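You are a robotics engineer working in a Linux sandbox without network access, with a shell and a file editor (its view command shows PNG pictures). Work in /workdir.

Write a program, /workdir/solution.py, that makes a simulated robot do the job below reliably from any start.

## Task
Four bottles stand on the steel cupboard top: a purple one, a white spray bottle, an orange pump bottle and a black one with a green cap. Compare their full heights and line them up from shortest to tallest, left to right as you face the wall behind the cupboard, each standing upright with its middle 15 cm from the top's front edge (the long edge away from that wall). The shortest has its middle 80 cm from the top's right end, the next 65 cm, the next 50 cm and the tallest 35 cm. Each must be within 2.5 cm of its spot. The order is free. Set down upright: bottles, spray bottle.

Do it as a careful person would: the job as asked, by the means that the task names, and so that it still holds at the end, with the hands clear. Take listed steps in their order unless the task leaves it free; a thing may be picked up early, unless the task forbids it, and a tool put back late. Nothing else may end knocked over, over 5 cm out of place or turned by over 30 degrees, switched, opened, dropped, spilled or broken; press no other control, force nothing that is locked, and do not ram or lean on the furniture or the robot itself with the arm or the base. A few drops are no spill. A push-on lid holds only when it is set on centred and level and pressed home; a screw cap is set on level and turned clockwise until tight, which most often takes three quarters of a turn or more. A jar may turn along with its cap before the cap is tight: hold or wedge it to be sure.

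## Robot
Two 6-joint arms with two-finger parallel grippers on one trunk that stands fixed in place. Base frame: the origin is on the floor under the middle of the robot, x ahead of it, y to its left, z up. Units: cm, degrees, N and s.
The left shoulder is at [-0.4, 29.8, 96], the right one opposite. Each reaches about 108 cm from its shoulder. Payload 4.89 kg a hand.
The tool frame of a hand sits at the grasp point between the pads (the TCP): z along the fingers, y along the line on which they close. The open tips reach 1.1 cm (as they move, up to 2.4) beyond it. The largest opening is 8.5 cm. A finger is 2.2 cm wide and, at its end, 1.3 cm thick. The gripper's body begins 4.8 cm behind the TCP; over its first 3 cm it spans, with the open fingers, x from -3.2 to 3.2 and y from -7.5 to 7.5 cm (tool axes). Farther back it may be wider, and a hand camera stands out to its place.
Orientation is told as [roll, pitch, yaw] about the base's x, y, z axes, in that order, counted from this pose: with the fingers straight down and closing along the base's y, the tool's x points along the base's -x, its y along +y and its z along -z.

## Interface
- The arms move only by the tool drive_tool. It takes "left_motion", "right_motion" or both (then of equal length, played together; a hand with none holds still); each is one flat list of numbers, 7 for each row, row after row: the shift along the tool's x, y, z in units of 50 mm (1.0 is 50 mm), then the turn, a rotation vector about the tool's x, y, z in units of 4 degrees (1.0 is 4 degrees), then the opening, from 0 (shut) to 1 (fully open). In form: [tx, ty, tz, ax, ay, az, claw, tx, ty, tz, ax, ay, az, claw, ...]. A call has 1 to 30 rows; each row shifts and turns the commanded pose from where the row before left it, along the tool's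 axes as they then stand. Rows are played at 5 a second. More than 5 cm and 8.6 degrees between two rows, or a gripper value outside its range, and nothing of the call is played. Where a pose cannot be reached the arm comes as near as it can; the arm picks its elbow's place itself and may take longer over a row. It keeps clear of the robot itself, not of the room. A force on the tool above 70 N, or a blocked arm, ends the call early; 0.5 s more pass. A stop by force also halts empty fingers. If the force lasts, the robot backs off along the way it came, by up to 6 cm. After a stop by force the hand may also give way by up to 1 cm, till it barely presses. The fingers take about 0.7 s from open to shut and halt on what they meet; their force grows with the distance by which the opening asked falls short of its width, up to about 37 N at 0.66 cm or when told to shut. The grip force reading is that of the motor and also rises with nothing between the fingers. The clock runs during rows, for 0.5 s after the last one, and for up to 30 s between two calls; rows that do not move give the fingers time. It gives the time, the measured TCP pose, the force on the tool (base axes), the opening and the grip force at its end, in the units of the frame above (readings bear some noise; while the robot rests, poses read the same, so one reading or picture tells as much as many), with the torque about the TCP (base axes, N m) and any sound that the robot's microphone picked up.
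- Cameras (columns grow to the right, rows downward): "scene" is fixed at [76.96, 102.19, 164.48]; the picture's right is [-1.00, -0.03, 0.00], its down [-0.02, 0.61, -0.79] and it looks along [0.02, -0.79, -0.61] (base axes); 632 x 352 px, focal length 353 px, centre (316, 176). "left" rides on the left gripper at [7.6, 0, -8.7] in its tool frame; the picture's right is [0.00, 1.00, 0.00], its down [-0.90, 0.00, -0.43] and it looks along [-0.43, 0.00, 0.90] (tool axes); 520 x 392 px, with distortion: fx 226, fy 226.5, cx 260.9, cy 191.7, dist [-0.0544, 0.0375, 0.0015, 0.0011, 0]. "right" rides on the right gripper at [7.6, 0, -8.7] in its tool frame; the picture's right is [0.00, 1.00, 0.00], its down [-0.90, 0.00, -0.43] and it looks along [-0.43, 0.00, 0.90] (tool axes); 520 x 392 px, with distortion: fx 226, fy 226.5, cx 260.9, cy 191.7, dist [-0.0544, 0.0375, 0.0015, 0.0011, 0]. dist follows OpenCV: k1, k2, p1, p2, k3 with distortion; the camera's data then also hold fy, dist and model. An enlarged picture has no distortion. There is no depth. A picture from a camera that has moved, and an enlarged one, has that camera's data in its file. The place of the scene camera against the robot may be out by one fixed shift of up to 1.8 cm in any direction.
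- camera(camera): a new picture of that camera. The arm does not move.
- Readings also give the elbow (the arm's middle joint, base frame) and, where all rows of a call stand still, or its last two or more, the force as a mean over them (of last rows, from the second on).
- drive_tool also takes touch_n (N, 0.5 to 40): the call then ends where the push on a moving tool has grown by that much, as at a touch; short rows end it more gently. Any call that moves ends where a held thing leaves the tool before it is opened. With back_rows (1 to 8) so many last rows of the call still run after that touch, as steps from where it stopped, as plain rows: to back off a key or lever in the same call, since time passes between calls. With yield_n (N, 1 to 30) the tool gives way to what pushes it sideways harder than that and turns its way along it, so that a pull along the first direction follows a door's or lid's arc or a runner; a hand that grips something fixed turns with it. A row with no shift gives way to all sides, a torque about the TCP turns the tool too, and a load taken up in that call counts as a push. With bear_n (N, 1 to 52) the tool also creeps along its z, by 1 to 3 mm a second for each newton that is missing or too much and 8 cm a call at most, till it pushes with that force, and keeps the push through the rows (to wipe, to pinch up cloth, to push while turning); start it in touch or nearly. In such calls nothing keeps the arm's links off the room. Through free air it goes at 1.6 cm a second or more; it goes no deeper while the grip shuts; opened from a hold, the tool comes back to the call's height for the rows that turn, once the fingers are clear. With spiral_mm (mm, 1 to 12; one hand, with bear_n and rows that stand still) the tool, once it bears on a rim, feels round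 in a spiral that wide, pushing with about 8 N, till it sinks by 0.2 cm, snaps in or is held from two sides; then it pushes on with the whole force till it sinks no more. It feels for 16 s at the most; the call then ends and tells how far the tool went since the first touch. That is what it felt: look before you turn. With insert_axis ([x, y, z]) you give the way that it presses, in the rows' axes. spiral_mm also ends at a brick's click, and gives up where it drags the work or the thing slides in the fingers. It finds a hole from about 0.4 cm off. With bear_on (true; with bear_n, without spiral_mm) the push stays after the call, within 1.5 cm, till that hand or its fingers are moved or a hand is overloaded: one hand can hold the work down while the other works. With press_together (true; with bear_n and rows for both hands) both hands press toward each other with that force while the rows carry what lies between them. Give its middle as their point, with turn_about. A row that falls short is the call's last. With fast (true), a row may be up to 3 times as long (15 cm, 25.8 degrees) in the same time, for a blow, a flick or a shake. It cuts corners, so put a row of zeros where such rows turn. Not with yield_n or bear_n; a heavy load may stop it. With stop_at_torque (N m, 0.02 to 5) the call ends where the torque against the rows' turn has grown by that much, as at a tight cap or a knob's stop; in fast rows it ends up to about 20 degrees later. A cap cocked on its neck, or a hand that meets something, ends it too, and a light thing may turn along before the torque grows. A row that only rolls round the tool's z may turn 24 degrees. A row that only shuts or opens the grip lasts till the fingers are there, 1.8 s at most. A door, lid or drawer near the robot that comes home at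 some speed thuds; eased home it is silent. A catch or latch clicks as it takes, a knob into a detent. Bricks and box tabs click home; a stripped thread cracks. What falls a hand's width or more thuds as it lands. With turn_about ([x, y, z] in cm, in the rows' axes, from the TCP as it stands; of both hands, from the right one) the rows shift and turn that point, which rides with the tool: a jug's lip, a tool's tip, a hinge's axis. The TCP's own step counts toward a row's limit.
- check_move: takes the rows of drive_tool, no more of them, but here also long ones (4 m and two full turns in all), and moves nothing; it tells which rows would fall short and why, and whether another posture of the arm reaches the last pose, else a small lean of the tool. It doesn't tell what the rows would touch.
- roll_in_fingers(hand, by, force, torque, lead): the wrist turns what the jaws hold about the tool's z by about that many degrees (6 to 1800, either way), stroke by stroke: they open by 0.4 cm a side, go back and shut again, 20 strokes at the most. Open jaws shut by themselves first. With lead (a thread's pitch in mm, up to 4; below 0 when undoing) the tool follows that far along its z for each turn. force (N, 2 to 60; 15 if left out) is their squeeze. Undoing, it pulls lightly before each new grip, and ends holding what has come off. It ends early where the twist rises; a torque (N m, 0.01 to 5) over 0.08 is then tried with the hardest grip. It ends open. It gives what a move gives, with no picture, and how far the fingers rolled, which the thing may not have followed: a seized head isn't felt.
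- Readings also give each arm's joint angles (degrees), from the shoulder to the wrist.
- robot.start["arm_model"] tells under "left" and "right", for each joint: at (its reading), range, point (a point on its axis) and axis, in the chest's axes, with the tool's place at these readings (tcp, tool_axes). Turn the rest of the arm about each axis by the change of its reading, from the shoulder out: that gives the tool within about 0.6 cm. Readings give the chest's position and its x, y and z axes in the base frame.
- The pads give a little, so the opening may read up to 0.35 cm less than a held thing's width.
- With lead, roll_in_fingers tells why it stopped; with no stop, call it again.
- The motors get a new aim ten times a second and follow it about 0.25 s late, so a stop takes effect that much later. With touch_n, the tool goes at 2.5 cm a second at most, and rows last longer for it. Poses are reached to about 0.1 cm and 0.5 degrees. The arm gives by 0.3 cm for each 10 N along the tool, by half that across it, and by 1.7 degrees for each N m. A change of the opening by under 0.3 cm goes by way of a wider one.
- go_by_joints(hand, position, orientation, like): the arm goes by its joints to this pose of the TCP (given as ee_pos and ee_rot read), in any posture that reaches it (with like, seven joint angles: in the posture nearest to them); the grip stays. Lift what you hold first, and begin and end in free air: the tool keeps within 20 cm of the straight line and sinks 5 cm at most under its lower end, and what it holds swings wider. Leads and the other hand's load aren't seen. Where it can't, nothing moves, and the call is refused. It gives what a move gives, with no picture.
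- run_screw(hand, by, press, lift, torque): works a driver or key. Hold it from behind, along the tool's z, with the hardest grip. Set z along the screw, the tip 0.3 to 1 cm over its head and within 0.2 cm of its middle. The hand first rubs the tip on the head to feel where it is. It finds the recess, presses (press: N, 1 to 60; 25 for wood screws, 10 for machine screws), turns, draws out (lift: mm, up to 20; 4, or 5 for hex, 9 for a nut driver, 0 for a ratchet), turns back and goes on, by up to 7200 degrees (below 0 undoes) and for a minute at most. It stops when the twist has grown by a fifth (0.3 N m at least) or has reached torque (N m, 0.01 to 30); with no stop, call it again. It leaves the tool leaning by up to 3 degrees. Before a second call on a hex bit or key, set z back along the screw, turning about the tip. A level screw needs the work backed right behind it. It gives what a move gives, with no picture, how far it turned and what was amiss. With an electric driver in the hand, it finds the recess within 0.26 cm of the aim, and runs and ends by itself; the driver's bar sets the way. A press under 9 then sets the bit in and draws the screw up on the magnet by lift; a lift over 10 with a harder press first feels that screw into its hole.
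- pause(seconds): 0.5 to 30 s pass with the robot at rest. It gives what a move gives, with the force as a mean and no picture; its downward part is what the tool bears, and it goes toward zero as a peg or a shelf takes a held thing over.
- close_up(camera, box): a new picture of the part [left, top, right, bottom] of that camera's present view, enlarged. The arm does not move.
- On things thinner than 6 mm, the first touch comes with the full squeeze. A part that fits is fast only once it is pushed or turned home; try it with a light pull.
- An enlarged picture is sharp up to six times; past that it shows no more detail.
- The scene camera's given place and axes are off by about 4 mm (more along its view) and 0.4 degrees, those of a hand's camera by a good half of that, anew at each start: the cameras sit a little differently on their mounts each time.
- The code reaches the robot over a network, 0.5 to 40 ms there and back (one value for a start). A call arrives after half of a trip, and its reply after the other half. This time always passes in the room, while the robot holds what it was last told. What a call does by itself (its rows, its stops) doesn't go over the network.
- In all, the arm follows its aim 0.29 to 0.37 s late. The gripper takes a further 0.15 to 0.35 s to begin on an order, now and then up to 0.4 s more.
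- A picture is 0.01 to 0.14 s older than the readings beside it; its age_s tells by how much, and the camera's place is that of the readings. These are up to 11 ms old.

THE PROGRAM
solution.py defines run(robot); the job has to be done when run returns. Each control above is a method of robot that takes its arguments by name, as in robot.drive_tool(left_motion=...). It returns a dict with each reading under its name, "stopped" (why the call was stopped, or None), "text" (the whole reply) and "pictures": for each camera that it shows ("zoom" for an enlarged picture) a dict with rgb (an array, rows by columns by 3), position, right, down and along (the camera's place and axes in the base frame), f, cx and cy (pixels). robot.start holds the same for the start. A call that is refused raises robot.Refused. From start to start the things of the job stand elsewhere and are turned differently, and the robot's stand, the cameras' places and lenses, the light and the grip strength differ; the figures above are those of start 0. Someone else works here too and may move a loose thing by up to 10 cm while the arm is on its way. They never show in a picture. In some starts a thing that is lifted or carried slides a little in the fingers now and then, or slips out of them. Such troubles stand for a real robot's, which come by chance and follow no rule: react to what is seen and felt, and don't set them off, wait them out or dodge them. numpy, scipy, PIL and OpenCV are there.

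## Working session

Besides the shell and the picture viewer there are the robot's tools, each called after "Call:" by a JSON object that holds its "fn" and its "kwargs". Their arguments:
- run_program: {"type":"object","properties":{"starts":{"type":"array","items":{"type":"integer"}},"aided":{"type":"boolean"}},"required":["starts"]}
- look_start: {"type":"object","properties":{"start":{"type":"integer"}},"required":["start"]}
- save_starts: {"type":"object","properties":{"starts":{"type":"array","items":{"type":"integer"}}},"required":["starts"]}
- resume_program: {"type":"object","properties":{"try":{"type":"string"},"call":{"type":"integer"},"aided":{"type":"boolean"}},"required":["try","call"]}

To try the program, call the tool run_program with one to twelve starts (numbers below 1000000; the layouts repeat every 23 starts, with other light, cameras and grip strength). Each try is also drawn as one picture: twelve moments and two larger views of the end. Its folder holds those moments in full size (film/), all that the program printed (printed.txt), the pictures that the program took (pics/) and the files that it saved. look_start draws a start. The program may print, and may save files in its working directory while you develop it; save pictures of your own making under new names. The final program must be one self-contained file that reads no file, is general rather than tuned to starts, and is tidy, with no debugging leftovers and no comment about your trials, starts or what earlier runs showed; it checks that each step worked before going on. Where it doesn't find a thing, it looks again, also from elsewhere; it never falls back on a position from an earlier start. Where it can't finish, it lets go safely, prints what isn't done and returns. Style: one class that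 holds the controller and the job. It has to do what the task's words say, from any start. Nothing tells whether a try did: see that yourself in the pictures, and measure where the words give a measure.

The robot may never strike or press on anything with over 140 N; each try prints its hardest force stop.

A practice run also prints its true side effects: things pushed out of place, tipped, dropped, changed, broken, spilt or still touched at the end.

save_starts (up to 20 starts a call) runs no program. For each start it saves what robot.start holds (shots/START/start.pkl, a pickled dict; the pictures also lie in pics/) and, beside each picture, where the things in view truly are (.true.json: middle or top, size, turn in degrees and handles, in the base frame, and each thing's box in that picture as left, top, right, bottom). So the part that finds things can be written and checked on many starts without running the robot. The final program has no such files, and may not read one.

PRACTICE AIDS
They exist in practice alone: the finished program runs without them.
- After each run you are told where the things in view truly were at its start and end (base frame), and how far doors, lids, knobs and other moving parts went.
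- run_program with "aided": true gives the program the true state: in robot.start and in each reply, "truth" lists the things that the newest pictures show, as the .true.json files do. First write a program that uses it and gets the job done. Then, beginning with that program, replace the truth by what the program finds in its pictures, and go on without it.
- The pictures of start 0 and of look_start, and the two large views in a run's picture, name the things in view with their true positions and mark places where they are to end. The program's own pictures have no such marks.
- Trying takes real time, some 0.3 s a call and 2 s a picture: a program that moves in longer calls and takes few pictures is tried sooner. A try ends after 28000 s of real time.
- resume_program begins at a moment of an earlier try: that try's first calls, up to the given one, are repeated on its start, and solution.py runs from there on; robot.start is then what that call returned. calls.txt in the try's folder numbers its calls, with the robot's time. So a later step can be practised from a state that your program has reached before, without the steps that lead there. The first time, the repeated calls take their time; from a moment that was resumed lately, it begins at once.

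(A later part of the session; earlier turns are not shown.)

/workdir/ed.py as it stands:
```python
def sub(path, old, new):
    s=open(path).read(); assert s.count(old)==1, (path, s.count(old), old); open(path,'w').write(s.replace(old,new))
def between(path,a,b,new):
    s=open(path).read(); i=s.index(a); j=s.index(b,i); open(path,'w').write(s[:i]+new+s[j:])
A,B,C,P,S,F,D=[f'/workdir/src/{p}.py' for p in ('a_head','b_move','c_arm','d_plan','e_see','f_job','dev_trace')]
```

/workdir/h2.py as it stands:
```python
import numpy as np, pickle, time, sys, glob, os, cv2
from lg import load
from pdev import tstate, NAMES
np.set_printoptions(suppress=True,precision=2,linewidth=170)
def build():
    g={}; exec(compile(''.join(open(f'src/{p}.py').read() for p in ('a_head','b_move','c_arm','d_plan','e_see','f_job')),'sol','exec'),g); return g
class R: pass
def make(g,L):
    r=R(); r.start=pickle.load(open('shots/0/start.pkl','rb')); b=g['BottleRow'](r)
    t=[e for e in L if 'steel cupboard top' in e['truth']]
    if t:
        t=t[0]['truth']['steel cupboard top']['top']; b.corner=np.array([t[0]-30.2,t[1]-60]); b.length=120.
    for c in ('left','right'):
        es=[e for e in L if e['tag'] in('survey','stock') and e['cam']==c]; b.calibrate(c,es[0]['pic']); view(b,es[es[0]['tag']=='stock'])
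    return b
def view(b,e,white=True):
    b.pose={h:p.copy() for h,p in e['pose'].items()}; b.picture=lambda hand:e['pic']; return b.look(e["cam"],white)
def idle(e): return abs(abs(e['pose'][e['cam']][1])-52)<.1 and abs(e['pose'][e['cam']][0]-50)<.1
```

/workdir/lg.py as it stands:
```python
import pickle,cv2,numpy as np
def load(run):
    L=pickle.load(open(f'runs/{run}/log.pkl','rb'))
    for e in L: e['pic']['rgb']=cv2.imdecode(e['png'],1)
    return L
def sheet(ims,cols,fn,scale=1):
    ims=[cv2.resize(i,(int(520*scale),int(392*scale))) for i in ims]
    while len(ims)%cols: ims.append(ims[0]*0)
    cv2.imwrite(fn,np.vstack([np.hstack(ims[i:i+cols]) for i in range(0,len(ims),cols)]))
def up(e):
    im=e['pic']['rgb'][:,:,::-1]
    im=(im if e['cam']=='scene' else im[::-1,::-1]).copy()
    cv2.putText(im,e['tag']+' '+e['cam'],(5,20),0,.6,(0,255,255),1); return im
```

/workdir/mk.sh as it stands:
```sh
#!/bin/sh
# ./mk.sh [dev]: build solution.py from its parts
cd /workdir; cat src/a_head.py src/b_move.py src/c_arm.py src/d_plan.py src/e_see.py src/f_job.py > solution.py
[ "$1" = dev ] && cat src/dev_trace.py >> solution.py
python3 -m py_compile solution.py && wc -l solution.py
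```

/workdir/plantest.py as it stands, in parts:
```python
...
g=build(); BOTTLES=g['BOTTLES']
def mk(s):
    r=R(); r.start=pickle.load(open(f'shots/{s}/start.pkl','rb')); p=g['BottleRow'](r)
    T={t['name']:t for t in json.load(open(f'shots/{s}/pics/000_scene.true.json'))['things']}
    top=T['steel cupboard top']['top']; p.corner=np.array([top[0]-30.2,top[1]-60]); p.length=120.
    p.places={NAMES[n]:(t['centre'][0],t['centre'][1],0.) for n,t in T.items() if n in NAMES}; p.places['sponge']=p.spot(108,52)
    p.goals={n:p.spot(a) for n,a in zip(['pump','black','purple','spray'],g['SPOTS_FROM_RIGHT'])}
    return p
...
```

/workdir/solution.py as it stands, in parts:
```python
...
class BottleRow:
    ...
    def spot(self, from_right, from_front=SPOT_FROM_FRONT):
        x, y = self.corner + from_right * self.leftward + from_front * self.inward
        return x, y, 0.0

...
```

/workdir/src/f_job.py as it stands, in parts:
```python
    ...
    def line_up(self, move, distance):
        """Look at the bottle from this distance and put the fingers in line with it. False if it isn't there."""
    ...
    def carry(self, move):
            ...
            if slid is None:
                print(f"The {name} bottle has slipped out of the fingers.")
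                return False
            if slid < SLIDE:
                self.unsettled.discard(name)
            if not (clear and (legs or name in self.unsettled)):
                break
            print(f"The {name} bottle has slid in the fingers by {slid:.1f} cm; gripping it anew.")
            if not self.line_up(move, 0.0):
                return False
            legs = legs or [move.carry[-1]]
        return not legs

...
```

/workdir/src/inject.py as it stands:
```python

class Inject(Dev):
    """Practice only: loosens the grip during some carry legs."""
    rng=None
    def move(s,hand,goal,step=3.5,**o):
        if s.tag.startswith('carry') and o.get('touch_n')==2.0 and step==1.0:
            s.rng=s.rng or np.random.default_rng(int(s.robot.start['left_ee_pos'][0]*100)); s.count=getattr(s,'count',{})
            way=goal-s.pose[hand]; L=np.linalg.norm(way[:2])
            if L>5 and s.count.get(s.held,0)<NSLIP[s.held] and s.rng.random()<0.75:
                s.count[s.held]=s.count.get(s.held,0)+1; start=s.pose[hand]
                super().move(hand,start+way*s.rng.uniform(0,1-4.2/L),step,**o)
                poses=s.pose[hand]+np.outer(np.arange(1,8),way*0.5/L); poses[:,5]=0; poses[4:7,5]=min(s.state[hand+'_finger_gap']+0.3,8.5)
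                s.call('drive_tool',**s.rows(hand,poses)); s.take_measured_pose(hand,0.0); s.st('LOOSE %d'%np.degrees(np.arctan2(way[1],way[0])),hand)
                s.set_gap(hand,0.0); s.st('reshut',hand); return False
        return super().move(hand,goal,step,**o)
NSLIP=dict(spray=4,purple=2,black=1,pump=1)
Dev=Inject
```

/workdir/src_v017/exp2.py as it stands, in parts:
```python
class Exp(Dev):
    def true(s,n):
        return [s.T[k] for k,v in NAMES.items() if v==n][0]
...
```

```bash
cd /workdir && for f in runs/01[3467]_start*/printed.txt; do echo -n "$(echo $f | cut -d/ -f2) "; grep -c 'locate' $f | tr '\n' ' '; grep 'locate' $f | grep -o 'sponge\[[^]]*\]' | sed 's/sponge//; s/  */ /g' | tr '\n' ' ' | cut -c1-170; echo; done 2>/dev/null | grep '\['; grep -l '"sponge"' shots/*/pics/*.true.json | head -3; python3 - <<'E'
import json,glob
for s in range(23):
    for f in glob.glob(f'/workdir/shots/{s}/pics/*.true.json'):
        for t in json.load(open(f))['things']:
            if 'sponge' in t['name']: print(s,t)
E
python3 - <<'E'
import sys; sys.path.insert(0,'/workdir')
import os; os.chdir('/workdir')
from lg import *
L=load('016_start7'); ims=[up(e) for e in L if e['tag']=='in:purple' and e['pose'][e['cam']][1]>0 and abs(e['pose'][e['cam']][0]-50)>.1][:4]; sheet(ims,4,'/tmp/a.png',0.8)
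E
```

```text
013_start0 5 [106.2 39.3 -78.6] [107.7 38.8 1.4] [107.6 38.9 2.5] [107.7 38.8 2.4] [107.7 38.8 2.7] 
013_start1 21 [105.8 55.5 13.9] [ 105.8 55.5 -162.8] [ 105.7 55.5 -162.7] [ 105.8 55.5 -163.4] [ 105.8 55.5 -162.2] [ 105.7 55.5 -163. ] [ 105.8 55.5 -163.1] [ 105.7 55.5 -163.2] [ 105
013_start16 9 [ 110.5 51.5 -171.7] [ 110.6 51.2 -171.9] [ 110.8 51.3 -172.8] [ 109.4 51.2 -172.1] [ 110.7 51.4 -170.5] [ 110.7 51.3 -170.8] [ 110.7 51.4 -170.9] [ 110.6 51.3 -171.7] [1
013_start19 5 [106.6 50.3 10.2] [106.5 50.3 13.6] [106.4 50.3 13.4] [106.4 50.3 13.2] [106.4 50.3 12.8] 
013_start3 7 [ 102. 45.4 -172.6] [102. 45.6 13.8] [101.9 45.5 12.7] [101.9 45.5 13.4] [101.9 45.6 14.2] [101.9 45.6 12.5] [101.9 45.6 13.6] 
013_start5 5 [ 105.4 40.2 -174.7] [105.3 40.3 12.2] [105.3 40.3 12. ] [105.4 40.3 12. ] [105.3 40.3 12.2] 
014_start1 1 [105.7 55.5 12.9] 
014_start10 6 [ 105.5 46.5 -175.3] [105.1 46.4 11.1] [105.2 46.5 11. ] [105.1 46.4 11.3] [105.1 46.4 10.6] [105.2 46.4 10.6] 
014_start11 1 [ 105.3 37.8 -177.5] 
014_start12 1 [105.7 42. 10.1] 
014_start13 4 [ 105.2 51.7 -172.7] [ 104.8 51.4 -168.8] [ 104.7 51.5 -167.2] [ 104.8 51.5 -166.7] 
014_start14 6 [ 105.4 35.1 -177.8] [105.2 35. 11.1] [105.2 35. 11.4] [ 105.4 35. -174.1] [105.2 34.9 11.1] [105.2 34.9 10.5] 
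014_start2 1 [ 105.5 37.7 -175.2] 
014_start4 8 [104. 55.7 12.9] [104.2 55.7 17.3] [104.2 55.6 16.6] [104.2 55.6 17.7] [104.3 55.7 18.4] [ 104.3 55.6 -162. ] [104.3 55.7 17.9] [104.2 55.6 16.3] 
014_start6 5 [ 105.4 34.1 -178.8] [ 105. 33.8 -172.4] [ 105.1 33.9 -170.7] [ 105.3 34.1 -172. ] [105.3 34.1 9. ] 
014_start7 1 [ 104.8 63.9 -174.8] 
014_start8 7 [ 105.4 55.5 -172.7] [105.4 55.4 13.9] [105.4 55.4 13.5] [ 105.5 55.2 -172.3] [105.4 55.3 12.7] [104.7 55.3 11.2] [105.3 55.3 14.9] 
014_start9 8 [ 107.6 44.9 -177.8] [ 107.7 45.4 -166.2] [ 107.8 45.3 -166.8] [ 107.8 45.4 -166.3] [ 107.5 45.1 -173.6] [107.5 45.4 14.2] [ 107.4 45.1 -175.2] [107.6 45.4 14.1] 
016_start1 5 [105.8 55.5 13.9] [ 105.8 55.5 -163. ] [ 105.8 55.5 -163. ] [ 105.8 55.5 -163.5] [ 105.8 55.4 -163.9] 
016_start11 5 [ 105.5 37.8 -177.4] [105.6 38. 11. ] [105.6 38. 9.8] [105.4 37.7 9.9] [105.2 37.7 9.7] 
016_start13 5 [ 105.2 51.6 -172.5] [104.7 51.5 13.2] [ 104.8 51.5 -167.9] [ 104.6 51.5 -166.9] [ 104.6 51.4 -167. ] 
016_start14 5 [ 105.4 35.1 -178.8] [105.2 35. 11.2] [105.2 34.9 9.6] [105.2 34.9 10.1] [105.3 35. 10.7] 
016_start2 6 [ 105.5 37.6 -176.2] [105.9 38. 9.6] [106. 38.1 11.9] [105.7 37.7 11.3] [ 105.6 37.6 -174.9] [105.6 37.7 11.9] 
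016_start7 5 [ 104.6 63.8 -175.8] [105.3 63.5 12.3] [105.1 63.5 13. ] [105.2 63.5 12.5] [105.4 63.6 12.6] 
017_start101 6 [ 107.5 44.9 -178.3] [ 107.8 44.6 -183.3] [ 107.3 45.3 -167.3] [ 107.4 45.3 -167.1] [107.4 45.3 14. ] [107.3 45.3 13.7] 
017_start12 6 [ 105.7 41.9 -172.9] [ 106. 42.1 -171.2] [ 106.1 42. -172.6] [105.9 42.1 12.9] [105.9 42.1 12.9] [ 105.7 42. -172.3] 
017_start15 5 [ 110.9 45.4 -175.8] [ 111.1 44.7 -186. ] [110.7 45.8 14.7] [110.7 45.8 14.5] [ 110. 45.5 -166.3] 
017_start17 9 [ 98.4 45. -174.6] [98.3 45.1 11.3] [98.3 45.1 11.8] [98.3 45. 11.1] [ 98.5 45.1 -175.3] [98.3 45.1 11.9] [ 98.4 45. -176. ] [98.3 45.1 11. ] [ 98.4 45.1 -177. ] 
017_start18 5 [ 105.7 47.7 -174. ] [105.6 47.7 12.3] [105.6 47.7 12. ] [105.6 47.7 12.2] [105.5 47.7 10.9] 
017_start20 5 [105.3 56. 12.1] [ 104.9 55.5 -163.2] [104.8 55.5 17.8] [104.9 55.5 17.4] [104.9 55.5 18.8] 
017_start202 5 [ 105.6 47.5 -173.8] [105.5 47.5 12. ] [105.4 47.6 12.4] [105.5 47.6 13.1] [105.4 47.5 12. ] 
017_start21 5 [ 105.1 57.2 -173.8] [104.9 56.9 10.4] [104.7 56.9 10.6] [105.4 56.9 13.8] [105.4 56.9 13.7] 
017_start22 5 [ 106.7 50.2 -173.7] [106.1 50. 11. ] [106.3 50.1 11.6] [106.4 50.1 11.1] [106.4 50.1 10.8] 
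017_start303 5 [ 104.1 55.1 -174.8] [104.1 55.1 9.8] [104. 55.1 11.3] [103.9 55.1 11.2] [104. 55.1 13.1] 
017_start404 5 [ 105.2 51.3 -174.2] [104.9 51.1 11.7] [105. 51.1 11. ] [104.9 51.1 10.4] [104.8 51.1 11.5] 
017_start505 5 [107. 50.3 9.1] [ 106.6 50.1 -161.6] [106.8 50.3 15. ] [ 106.9 50.4 -165.8] [ 107. 50.2 -174.1] 
```

View /tmp/a.png

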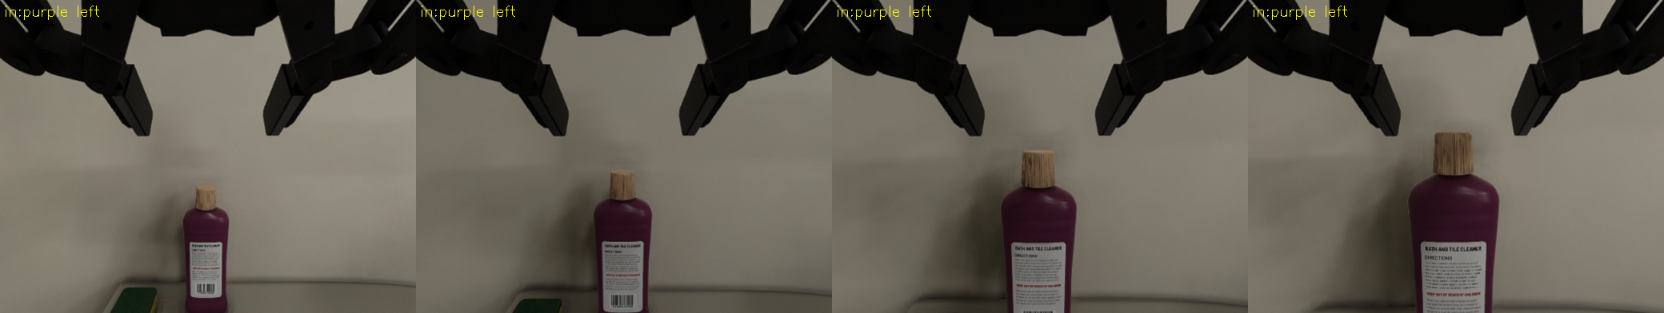

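```bash
cd /workdir && python3 - <<'E'
from ed import *
sub('plantest.py',"p.places['sponge']=p.spot(108,52)","p.places['sponge']=(*SP[s%23],103.)")
sub('plantest.py',"def mk(s):","SP=[(107.7,38.8),(105.8,55.5),(105.5,37.7),(102,45.5),(104.2,55.7),(105.3,40.3),(105.3,34),(105,63.6),(105.4,55.4),(107.6,45.2),(105.2,46.4),(105.4,37.8),(105.8,42),(104.8,51.5),(105.2,35),(110.7,45.6),(110.6,51.3),(98.3,45.1),(105.6,47.7),(106.4,50.3),(105,55.6),(105,57),(106.4,50.2)]\ndef mk(s):")
E
(python3 plantest.py 0 > /tmp/p0.txt 2>&1 & python3 plantest.py 1 > /tmp/p1.txt 2>&1; wait); cat /tmp/p0.txt /tmp/p1.txt | cut -c1-200 | awk '{print $1,$2,$3,$4}' | tr '\n' ';'; grep -h -E '^(7|21|22) ' /tmp/p?.txt; ./mk.sh dev; cat src/inject.py >> solution.py
```

```text
0 OK 6s w2.5;2 OK 10s w1.9;4 OK 5s w1.9;6 OK 7s w2.2;8 OK 5s w2.4;10 OK 5s w2.4;12 OK 5s w2.4;14 OK 4s w2.4;16 OK 5s w1.7;18 OK 6s w1.8;20 OK 6s w2.4;22 OK 4s w1.3;164   ;1 OK 3s w1.7;3 OK 13s w2.7;5 OK 5s w2.7;7 OK 7s w2.4;9 OK 8s w2.0;11 OK 8s w2.4;13 OK 6s w2.4;15 OK 5s w2.4;17 OK 14s w2.4;19 OK 4s w1.7;21 OK 6s w1.0;197   ;22 OK 4s w1.3 | bla r32 y0>0 r22/22 L40 c9.8|pur l32 y0>0 r22/22 L49 c2.7|spr l22 y-10>-10 r22/22 L94 c1.3|pum l38 y-30>-30 r22/22 L30 c3.2
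7 OK 7s w2.4 | bla l32 y0>0 r22/22 L27 c4.3|pum r38 y10>10 r22/15 L54 c2.4|spr l3 y-30>-30 r9/22 L116 c2.4|pur l32 y10>10 r22/22 L69 c2.9
21 OK 6s w1.0 | pum l38 y0>0 r22/22 L10 c3.8|bla r32 y0>0 r22/22 L29 c4.9|pur l58 y0>0 r22/22 L50 c3.4|spr l3 y-30>-20 r22/22 L110 c1.0
1038 solution.py
```

Call:
{"fn": "run_program", "kwargs": {"starts": [505,2,19], "aided": true}}

```text
start 505: the program ran to its end; ended at 766 s after 503 calls; force stops 0; side effects: none; picture: runs/022_start505/film.png
truly, at the start (base frame, cm): hand wash bottle middle [99.1, 11.3, 96.8], turned 90.0 degrees; steel cupboard top top [89.2, 5.0, 90.0], turned -90.0 degrees; black disinfectant bottle middle [94.2, -24.1, 99.5], turned -139.0 degrees; bathroom cleaner bottle middle [75.8, 37.5, 101.5], turned 90.0 degrees; spray bottle middle [107.1, 15.7, 103.5], turned 90.0 degrees; bottle cap middle [75.8, 37.5, 111.6], turned 90.0 degrees
truly, at the end (base frame, cm): hand wash bottle middle [74.0, 25.2, 96.8], turned 90.0 degrees; steel cupboard top top [89.2, 5.0, 90.0], turned -90.0 degrees; black disinfectant bottle middle [73.5, 10.0, 99.5], turned -138.0 degrees; bathroom cleaner bottle middle [74.0, -4.9, 101.5], turned 88.0 degrees; spray bottle middle [74.0, -20.0, 103.5], turned 83.0 degrees; spray bottle trigger middle [73.6, -23.6, 112.5], turned to -0.0 degrees (shut 0.0, open 20.0); bottle cap middle [73.5, 10.0, 108.4], turned -138.0 degrees; hand wash bottle pump middle [74.0, 24.2, 105.8], slid to -0.0 (shut 0.0, open 1.3); bottle cap middle [74.0, -4.9, 111.6], turned 88.0 degrees
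truly, parts that move: hand wash bottle pump slides from 0 (shut) to 13 (open) mm: -0 at the start, -0 to -0 on the way, -0 at the end; spray bottle trigger turns from 0 (shut) to 20 (open) degrees: -0 at the start, -0 to -0 on the way, -0 at the end; left steel cupboard sliding door slides from 0 (shut) to 440 (open) mm: 0 at the start, 0 to 0 on the way, 0 at the end

start 2: the program ran to its end; ended at 656 s after 472 calls; force stops 0; side effects: none; picture: runs/022_start2/film.png
truly, at the start (base frame, cm): hand wash bottle middle [101.6, -19.6, 96.8], turned 90.0 degrees; steel cupboard top top [84.2, 5.0, 90.0], turned -90.0 degrees; black disinfectant bottle middle [81.5, -15.6, 99.5], turned 72.0 degrees; bathroom cleaner bottle middle [85.0, 36.8, 101.5], turned 90.0 degrees; spray bottle middle [89.0, 8.4, 103.5], turned 90.0 degrees; bottle cap middle [81.5, -15.6, 108.4], turned 72.0 degrees; bottle cap middle [85.0, 36.8, 111.6], turned 90.0 degrees
truly, at the end (base frame, cm): hand wash bottle middle [68.7, 24.8, 96.8], turned 86.0 degrees; steel cupboard top top [84.2, 5.0, 90.0], turned -90.0 degrees; black disinfectant bottle middle [69.1, 10.0, 99.5], turned 73.0 degrees; bathroom cleaner bottle middle [69.2, -5.0, 101.5], turned 91.0 degrees; spray bottle middle [69.1, -20.2, 103.5], turned 91.0 degrees; spray bottle trigger middle [69.2, -23.8, 112.5], turned to -0.0 degrees (shut 0.0, open 20.0); hand wash bottle pump middle [68.6, 23.8, 105.8], slid to -0.0 (shut 0.0, open 1.3); bottle cap middle [69.1, 10.0, 108.4], turned 73.0 degrees; bottle cap middle [69.2, -5.0, 111.6], turned 91.0 degrees
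truly, parts that move: hand wash bottle pump slides from 0 (shut) to 13 (open) mm: -0 at the start, -0 to -0 on the way, -0 at the end; spray bottle trigger turns from 0 (shut) to 20 (open) degrees: -0 at the start, -0 to -0 on the way, -0 at the end; right steel cupboard sliding door slides from 0 (shut) to 440 (open) mm: 0 at the start, 0 to 0 on the way, 0 at the end; left steel cupboard sliding door slides from 0 (shut) to 440 (open) mm: 0 at the start, 0 to 0 on the way, 0 at the end

start 19: the program ran to its end; ended at 733 s after 506 calls; force stops 0; side effects: none; picture: runs/022_start19/film.png
truly, at the start (base frame, cm): hand wash bottle middle [74.2, -22.9, 96.8], turned 90.0 degrees; steel cupboard top top [89.2, 5.0, 90.0], turned -90.0 degrees; black disinfectant bottle middle [88.0, -42.1, 99.5], turned 164.0 degrees; bathroom cleaner bottle middle [107.9, 30.2, 101.5], turned 90.0 degrees; spray bottle middle [93.2, 15.0, 103.5], turned 90.0 degrees; hand wash bottle pump middle [74.2, -23.9, 105.8], slid to -0.0 (shut 0.0, open 1.3); bottle cap middle [88.0, -42.1, 108.4], turned 164.0 degrees; spray bottle trigger middle [93.2, 11.4, 112.5], turned to -0.0 degrees (shut 0.0, open 20.0)
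truly, at the end (base frame, cm): hand wash bottle middle [74.0, 25.0, 96.8], turned 86.0 degrees; steel cupboard top top [89.2, 5.0, 90.0], turned -90.0 degrees; black disinfectant bottle middle [73.8, 10.1, 99.5], turned 164.0 degrees; bathroom cleaner bottle middle [74.1, -5.0, 101.5], turned 91.0 degrees; spray bottle middle [74.1, -20.3, 103.5], turned 100.0 degrees; spray bottle trigger middle [74.7, -23.9, 112.5], turned to -0.0 degrees (shut 0.0, open 20.0); hand wash bottle pump middle [74.0, 24.0, 105.8], slid to -0.0 (shut 0.0, open 1.3); bottle cap middle [73.8, 10.1, 108.4], turned 164.0 degrees; bottle cap middle [74.1, -5.0, 111.6], turned 91.0 degrees
truly, parts that move: hand wash bottle pump slides from 0 (shut) to 13 (open) mm: -0 at the start, -0 to -0 on the way, -0 at the end; spray bottle trigger turns from 0 (shut) to 20 (open) degrees: -0 at the start, -0 to 0.5 on the way, -0 at the end; right steel cupboard sliding door slides from 0 (shut) to 440 (open) mm: 0 at the start, 0 to 0 on the way, 0 at the end; left steel cupboard sliding door slides from 0 (shut) to 440 (open) mm: 0 at the start, 0 to 0 on the way, 0 at the end
```

```bash
cd /workdir; cat > tr.sh <<'E'
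#!/bin/sh
# compact trace of slides
for f in "$@"; do echo "== $f"; grep -E '^MOVE|LOOSE|reshut|gave|down|!!!|The |SUMM|Not|Stopped' $f/printed.txt | sed 's/F \[[^]]*\]//; s/  */ /g; s/; gripping it anew.//; s/The \(.*\) bottle has slid in the fingers by/SLID/' | awk '/^MOVE/{printf "\n%s", substr($0,1,34); next} /LOOSE/{printf "\n  L%s", $2; next} /reshut/{printf " [%s %s %s %s t%s y%s]", $5,$8,$9,$10,$(NF-2),$NF; next} /gave/{printf " g%s(t%s)", $2,$(NF-2); next} /down/{printf " d%s", $2; next} {printf " %s", $0}' | sed 's/foot//g'; echo; done
E
chmod +x tr.sh; ./tr.sh runs/022_start* | cut -c1-220
```

```text
== runs/022_start19

MOVE t=33.7 pump left 38 0.0 22.0 
  L90 [7.68 [0. 0.]  t0 y87] d1.46 g0.0(t0) g0.0(t0) SLID 1.5 cm d0.2 g0.0(t0) g0.0(t0)
MOVE t=151.8 spray right 12 10.0 2 The black bottle seems to have been moved.  !!! ABORT
MOVE t=186.8 spray right 12 10.0 2
  L-118 [3.26 [0.7 0.4]  t4 y93] d1.54 g1.5(t0) g0.0(t0) SLID 1.5 cm
  L-118 [3.27 [0.3 0.1]  t2 y95] d1.56 g0.0(t1) g0.0(t0) SLID 1.6 cm
  L-120 [3.37 [-0.5 0.5]  t6 y97] d1.73 g0.9(t3) g0.3(t0) SLID 1.7 cm
  L-118 [3.30 [-0.2 0.1]  t3 y99] d1.55 g1.2(t0) g0.0(t0) SLID 1.6 cm d0.0 g0.0(t0) g0.0(t0)
MOVE t=410.5 purple left 32 0.0 22
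  L-126 [3.65 [0.6 0.7]  t4 y90] d1.5 g0.0(t0) g0.0(t0) SLID 1.5 cm
  L-126 [3.60 [0.6 0.5]  t2 y91] d1.54 g0.3(t0) g0.0(t0) SLID 1.5 cm d1.46 g0.0(t0) g0.0(t0) SLID 1.5 cm d0.02 g0.0(t0) g0.0(t0)
MOVE t=550.6 black right 32 0.0 22
  L150 [3.12 [ 0.4 -0.6] t4 y163] d1.65 g0.0(t0) g0.0(t0) SLID 1.7 cm The spray bottle seems to have been moved. d-0.02 g0.0(t0) g0.0(t0)
MOVE t=634.1 black right 32 10.0 2 d1.68 g0.0(t0) g0.0(t0) SLID 1.7 cm d0.09 g0.0(t0) g0.0(t0) The bottles stand in their row. SUMMARY t 733.0 pics 163 ['pumpe(0.0 0.0 4)', 'blacke(0.2 -0.1 0)', 'purplee(-0.0 0.0 -1)', '
== runs/022_start2

MOVE t=33.5 pump right 38 30.0 22.
  L-141 [7.27 [1. 0.6]  t0 y89] d1.6 g0.0(t0) g0.0(t0) SLID 1.6 cm d1.57 g0.0(t0) g0.0(t0) SLID 1.6 cm d1.53 g0.0(t0) g0.0(t0) SLID 1.5 cm d0.13 g0.0(t0) g0.0(t0)
MOVE t=208.8 spray right 3 0.0 22.
  L-135 [3.28 [0.3 0.1]  t3 y90] d1.51 g0.6(t1) g0.0(t0) SLID 1.5 cm
  L-134 [3.29 [0.3 0.1]  t3 y91] d1.52 g0.6(t0) g0.0(t0) SLID 1.5 cm
  L-135 [3.30 [ 0.1 -0.8] t5 y91] d1.48 g0.6(t3) g0.3(t0) SLID 1.5 cm
  L-90 [3.30 [-0.2 0.3]  t5 y89] d1.52 g0.3(t3) g0.6(t0) SLID 1.5 cm d1.2 g0.0(t0) g0.0(t0) SLID 1.2 cm d0.01 g0.0(t0) g0.0(t0)
MOVE t=450.0 black left 58 -50.0 2
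  L107 [3.09 [ 0.6 -1.2] t2 y73] d1.52 g0.0(t0) g0.0(t0) SLID 1.5 cm d0.04 g0.0(t0) g0.0(t0)
MOVE t=540.7 purple left 58 0.0 22
  L-101 [3.66 [0.5 0.6]  t3 y89] d1.52 g0.0(t0) g0.0(t0) SLID 1.5 cm
  L-101 [3.64 [0.3 0.5]  t3 y90] d1.54 g0.0(t0) g0.0(t0) SLID 1.5 cm d0.02 g0.0(t0) g0.0(t0) The bottles stand in their row. SUMMARY t 656.3 pics 152 ['pumpe(0.3 0.2 4)', 'blacke(-0.0 0.0 0)', 'purplee(-0.2 0.0 -1)', 'sp
== runs/022_start505

MOVE t=33.7 black right 32 0.0 22.
  L120 [3.12 [-0.1 -0.5]  t3 y-140] d1.46 g0.0(t0) g0.0(t0) SLID 1.5 cm d-0.0 g0.3(t0) g0.0(t0)
MOVE t=151.3 purple left 32 0.0 22
  L-113 [3.64 [0.6 0.7]  t3 y90] d1.48 g0.0(t0) g0.0(t0) SLID 1.5 cm
  L-115 [3.63 [0.5 0.6]  t3 y89] d1.47 g0.0(t0) g0.0(t0) SLID 1.5 cm d-0.13 g0.3(t0) g0.0(t0)
MOVE t=280.9 spray left 22 -10.0 2
  L92 [3.30 [-0.4 0.2]  t4 y81] d1.45 g0.0(t4) g1.5(t1) SLID 1.4 cm  sight 0.0 e(1.1 -5.7 9) shift 6.3 p 0.06 c 0.01 pro 3326 !!! NONE
MOVE t=369.6 pump left 38 -30.0 22
  L148 [7.32 [ 0.9 -0.5] t0 y91] d1.38 g0.0(t0) g0.0(t0) SLID 1.4 cm d0.04 g0.0(t0) g0.0(t0)
MOVE t=467.8 spray left 3 -30.0 22
  L150 [3.21 [ 0.6 -0.3] t2 y86] d1.39 g0.0(t1) g0.3(t0) SLID 1.4 cm
  L153 [0.00 [ 5.6 -2.9] t0 y90] dNone The spray bottle has slipped out of the fingers.
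MOVE t=590.9 spray left 3 -20.0 22
  L154 [3.25 [ 0.5 -0.2] t3 y86] d1.43 g0.3(t0) g0.0(t0) SLID 1.4 cm d0.55 g0.0(t0) g0.0(t0) SLID 0.5 cm d0.08 g0.3(t0) g0.0(t0) The bottles stand in their row. SUMMARY t 766.2 pics 171 ['pumpe(0.0 -0.2 0)', 'blacke(0.5 
```

```bash
cd /workdir && grep -B8 -A6 'NONE' runs/022_start505/printed.txt | cut -c1-170; echo ...; grep -B6 -A4 'LOOSE 153' runs/022_start505/printed.txt | cut -c1-170; echo ...; grep -B4 -A4 'seems' runs/022_start19/printed.txt | cut -c1-190; python3 - <<'E'
from lg import *
L=load('022_start505'); es=[e for e in L if e['tag']=='carry:spray' and e.get('d')==0.0]
L2=load('022_start2'); es+=[e for e in L2 if e['tag']=='carry:spray' and e.get('d')==0.0][:2]
sheet([up(e) for e in es[:6]],3,'/tmp/a.png',0.9)
E
```

```text
   hang 0.1 gap 3.0 Fz 0.9 true 0.0 e(0.2 0.1 1)
   hang 0.3 gap 3.0 Fz -8.3 true 0.2 e(0.2 0.1 1)
   LOOSE 92 z 20.6 gap 3.30 F [-0.5, 0.2, -4.2] | rel [-0.4  0.2] foot -0.2 tilt 4 yaw 81
   reshut   z 20.6 gap 3.30 F [0.6, -0.9, -1.0] | rel [-0.4  0.2] foot -0.2 tilt 4 yaw 81
   down 1.45 [107.1  20.7] t 329.3
   gave 0.0 z 20.5 gap 3.81 F [0.5, -0.8, -3.7] | rel [-0.3  0.4] foot -0.2 tilt 4 yaw 81
   gave 1.5 z 17.9 gap 6.34 F [0.1, 0.7, 0.2] | rel [-1.4 -0.5] foot -0.1 tilt 1 yaw 82
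The spray bottle has slid in the fingers by 1.4 cm; gripping it anew.
   sight 0.0 e(1.1 -5.7 9) shift 6.3 p 0.06 c 0.01 pro 3326 !!! NONE
  locate 2 ['purplee(0.1 -0.1 0)', 'blacke(0.0 -0.0 0)', 'spraye(0.0 0.2 -1)', 'pumpe(0.0 -0.1 -7)', 'sponge[106.8  50.3 -74.4]']
MOVE t=369.6 pump left 38 -30.0 22.0 cost 42 [99.2 11.3 -0.8] -> [ 74.  25. -30.]
   sight 22.0 e(0.1 -0.2 3) shift 0.2 p 0.73 c 0.05 pro 3702 
   sight 15.0 e(0.1 -0.2 2) shift 0.1 p 0.72 c 0.07 pro 5913 
   sight 9.0 e(0.1 -0.2 3) shift 0.0 p 0.63 c 0.16 pro 9031 
   sight 5.5 e(0.2 -0.2 0) shift 0.1 p 0.41 c 0.01 pro 8492 
...
   gave 0.0 z 20.2 gap 3.79 F [0.3, 0.6, -0.1] | rel [ 0.7 -0.2] foot -0.1 tilt 1 yaw 86
   gave 0.3 z 17.6 gap 6.41 F [0.4, 0.0, 0.0] | rel [ 0.9 -0.4] foot 0.0 tilt 0 yaw 86
The spray bottle has slid in the fingers by 1.4 cm; gripping it anew.
   sight 0.0 e(0.2 -0.1 -1) shift 1.2 p 0.10 c 0.00 pro 6319 
   hang -0.1 gap 3.12 Fz 0.7 true 0.0 e(0.2 0.0 -1)
   hang 0.1 gap 3.12 Fz -8.3 true 0.1 e(0.2 0.1 -1)
   LOOSE 153 z 20.3 gap 3.42 F [-0.1, 1.0, 0.4] | rel [ 6.5 -3. ] foot -0.1 tilt 3 yaw 90
   reshut   z 20.3 gap 0.00 F [-0.2, -0.5, -0.3] | rel [ 5.6 -2.9] foot 0.0 tilt 0 yaw 90
   down None [86.1 33.2] t 553.2
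The spray bottle has slipped out of the fingers.
  locate 2 ['purplee(0.1 -0.1 0)', 'blacke(0.1 0.0 0)', 'spraye(-0.2 0.1 -2)', 'pumpe(-0.1 -0.1 -3)', 'sponge[107.2  50.2 102.2]']
...
   sight 22.0 e(-0.1 -0.1 -1) shift 0.2 p 0.77 c 0.05 pro 3991 
  locate 2 ['purplee(-0.6 -0.2 -5)', 'blacke(-0.2 0.2 0)', 'spraye(-0.7 0.2 -0)', 'pumpe(-0.3 -0.1 -3)', 'sponge[106.3  50.3 -76.7]']
MOVE t=151.8 spray right 12 10.0 22.0 cost 84 [92.6 15.2 -1.2] -> [ 74. -20.  10.]
   sight 22.0 e(0.3 0.3 -3) shift 0.9 p 0.87 c 0.02 pro 10687 
The black bottle seems to have been moved.
   !!! ABORT
  locate 2 ['purplee(-0.6 -0.2 -6)', 'blacke(-0.2 0.2 0)', 'spraye(-0.7 0.2 1)', 'pumpe(-0.3 -0.1 -3)', 'sponge[106.4  50.4 -77.6]']
MOVE t=186.8 spray right 12 10.0 22.0 cost 83 [93.5 15.3 -2.6] -> [ 74. -20.  10.]
   sight 22.0 e(0.3 0.4 -2) shift 0.1 p 0.86 c 0.02 pro 11009 
--
The black bottle has slid in the fingers by 1.7 cm; gripping it anew.
   sight 0.0 e(0.1 -0.0 0) shift 1.5 p 0.49 c 0.01 pro 15338 
   hang 0.0 gap 3.03 Fz 0.2 true 0.0 e(0.1 -0.0 0)
   hang 0.1 gap 3.03 Fz -5.4 true 0.0 e(0.1 -0.0 0)
The spray bottle seems to have been moved.
   down -0.02 [ 76.7 -35.5] t 616.6
   gave 0.0 z 18.3 gap 7.57 F [0.7, -0.2, 0.1] | rel [-0.1  0. ] foot 0.0 tilt 0 yaw 162
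   gave 0.0 z 18.3 gap 7.57 F [0.1, -0.4, 0.5] | rel [-0.1  0. ] foot 0.0 tilt 0 yaw 162
  locate 2 ['purplee(-0.3 0.0 1)', 'blacke(-0.3 0.1 0)', 'spraye(-0.5 0.3 2)', 'pumpe(-0.3 -0.1 -2)', 'sponge[106.4  50.3 -76.8]']
```

View /tmp/a.png

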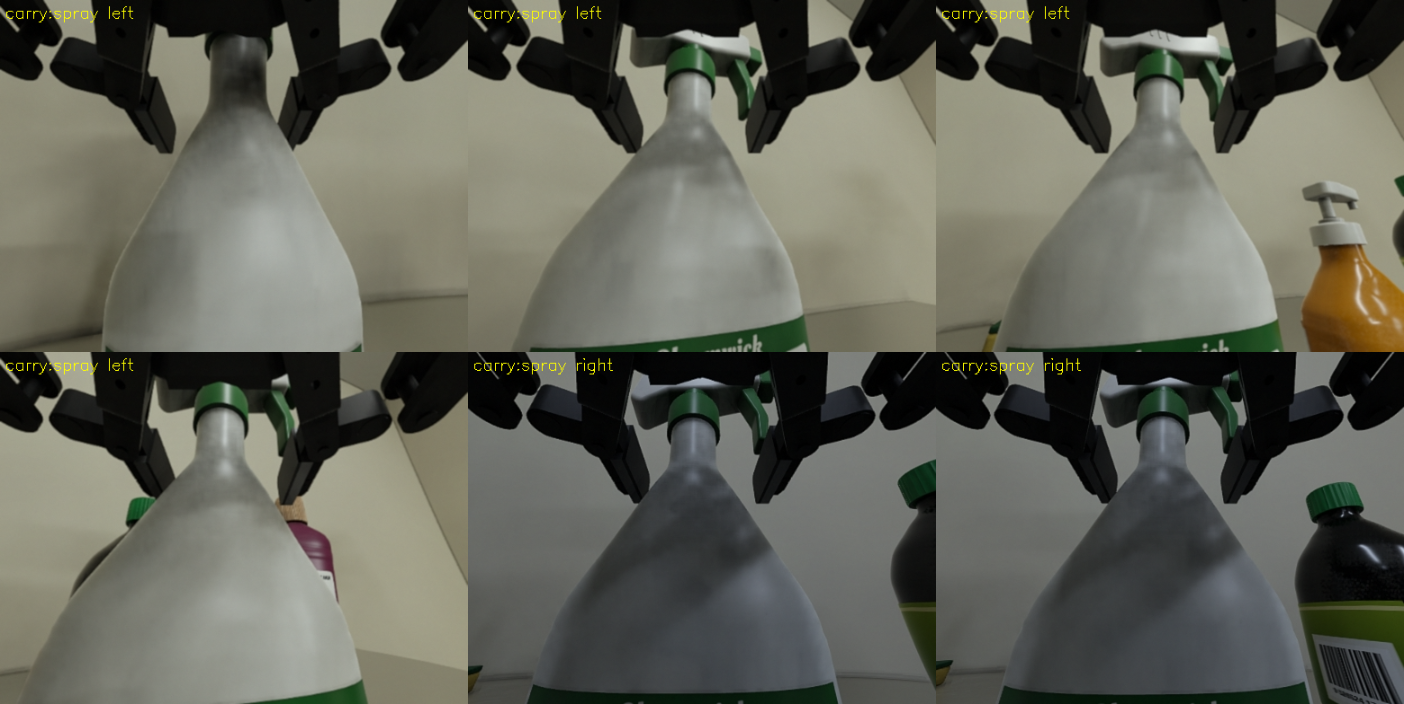

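```bash
cd /workdir && python3 - <<'E'
from ed import *
sub(F,"< 2.5\n","< (2.5 if distance else 1.8)\n")
sub(F,'''            if not self.line_up(move, 0.0):
                return False
''','''            self.line_up(move, 0.0)
''')
sub('src/inject.py',"super().move(hand,start+way*s.rng.uniform(0,1-4.2/L),step,**o)\n","if not super().move(hand,start+way*s.rng.uniform(0,1-4.2/L),step,**o): return False\n")
E
./mk.sh dev
```

```text
1037 solution.py
```

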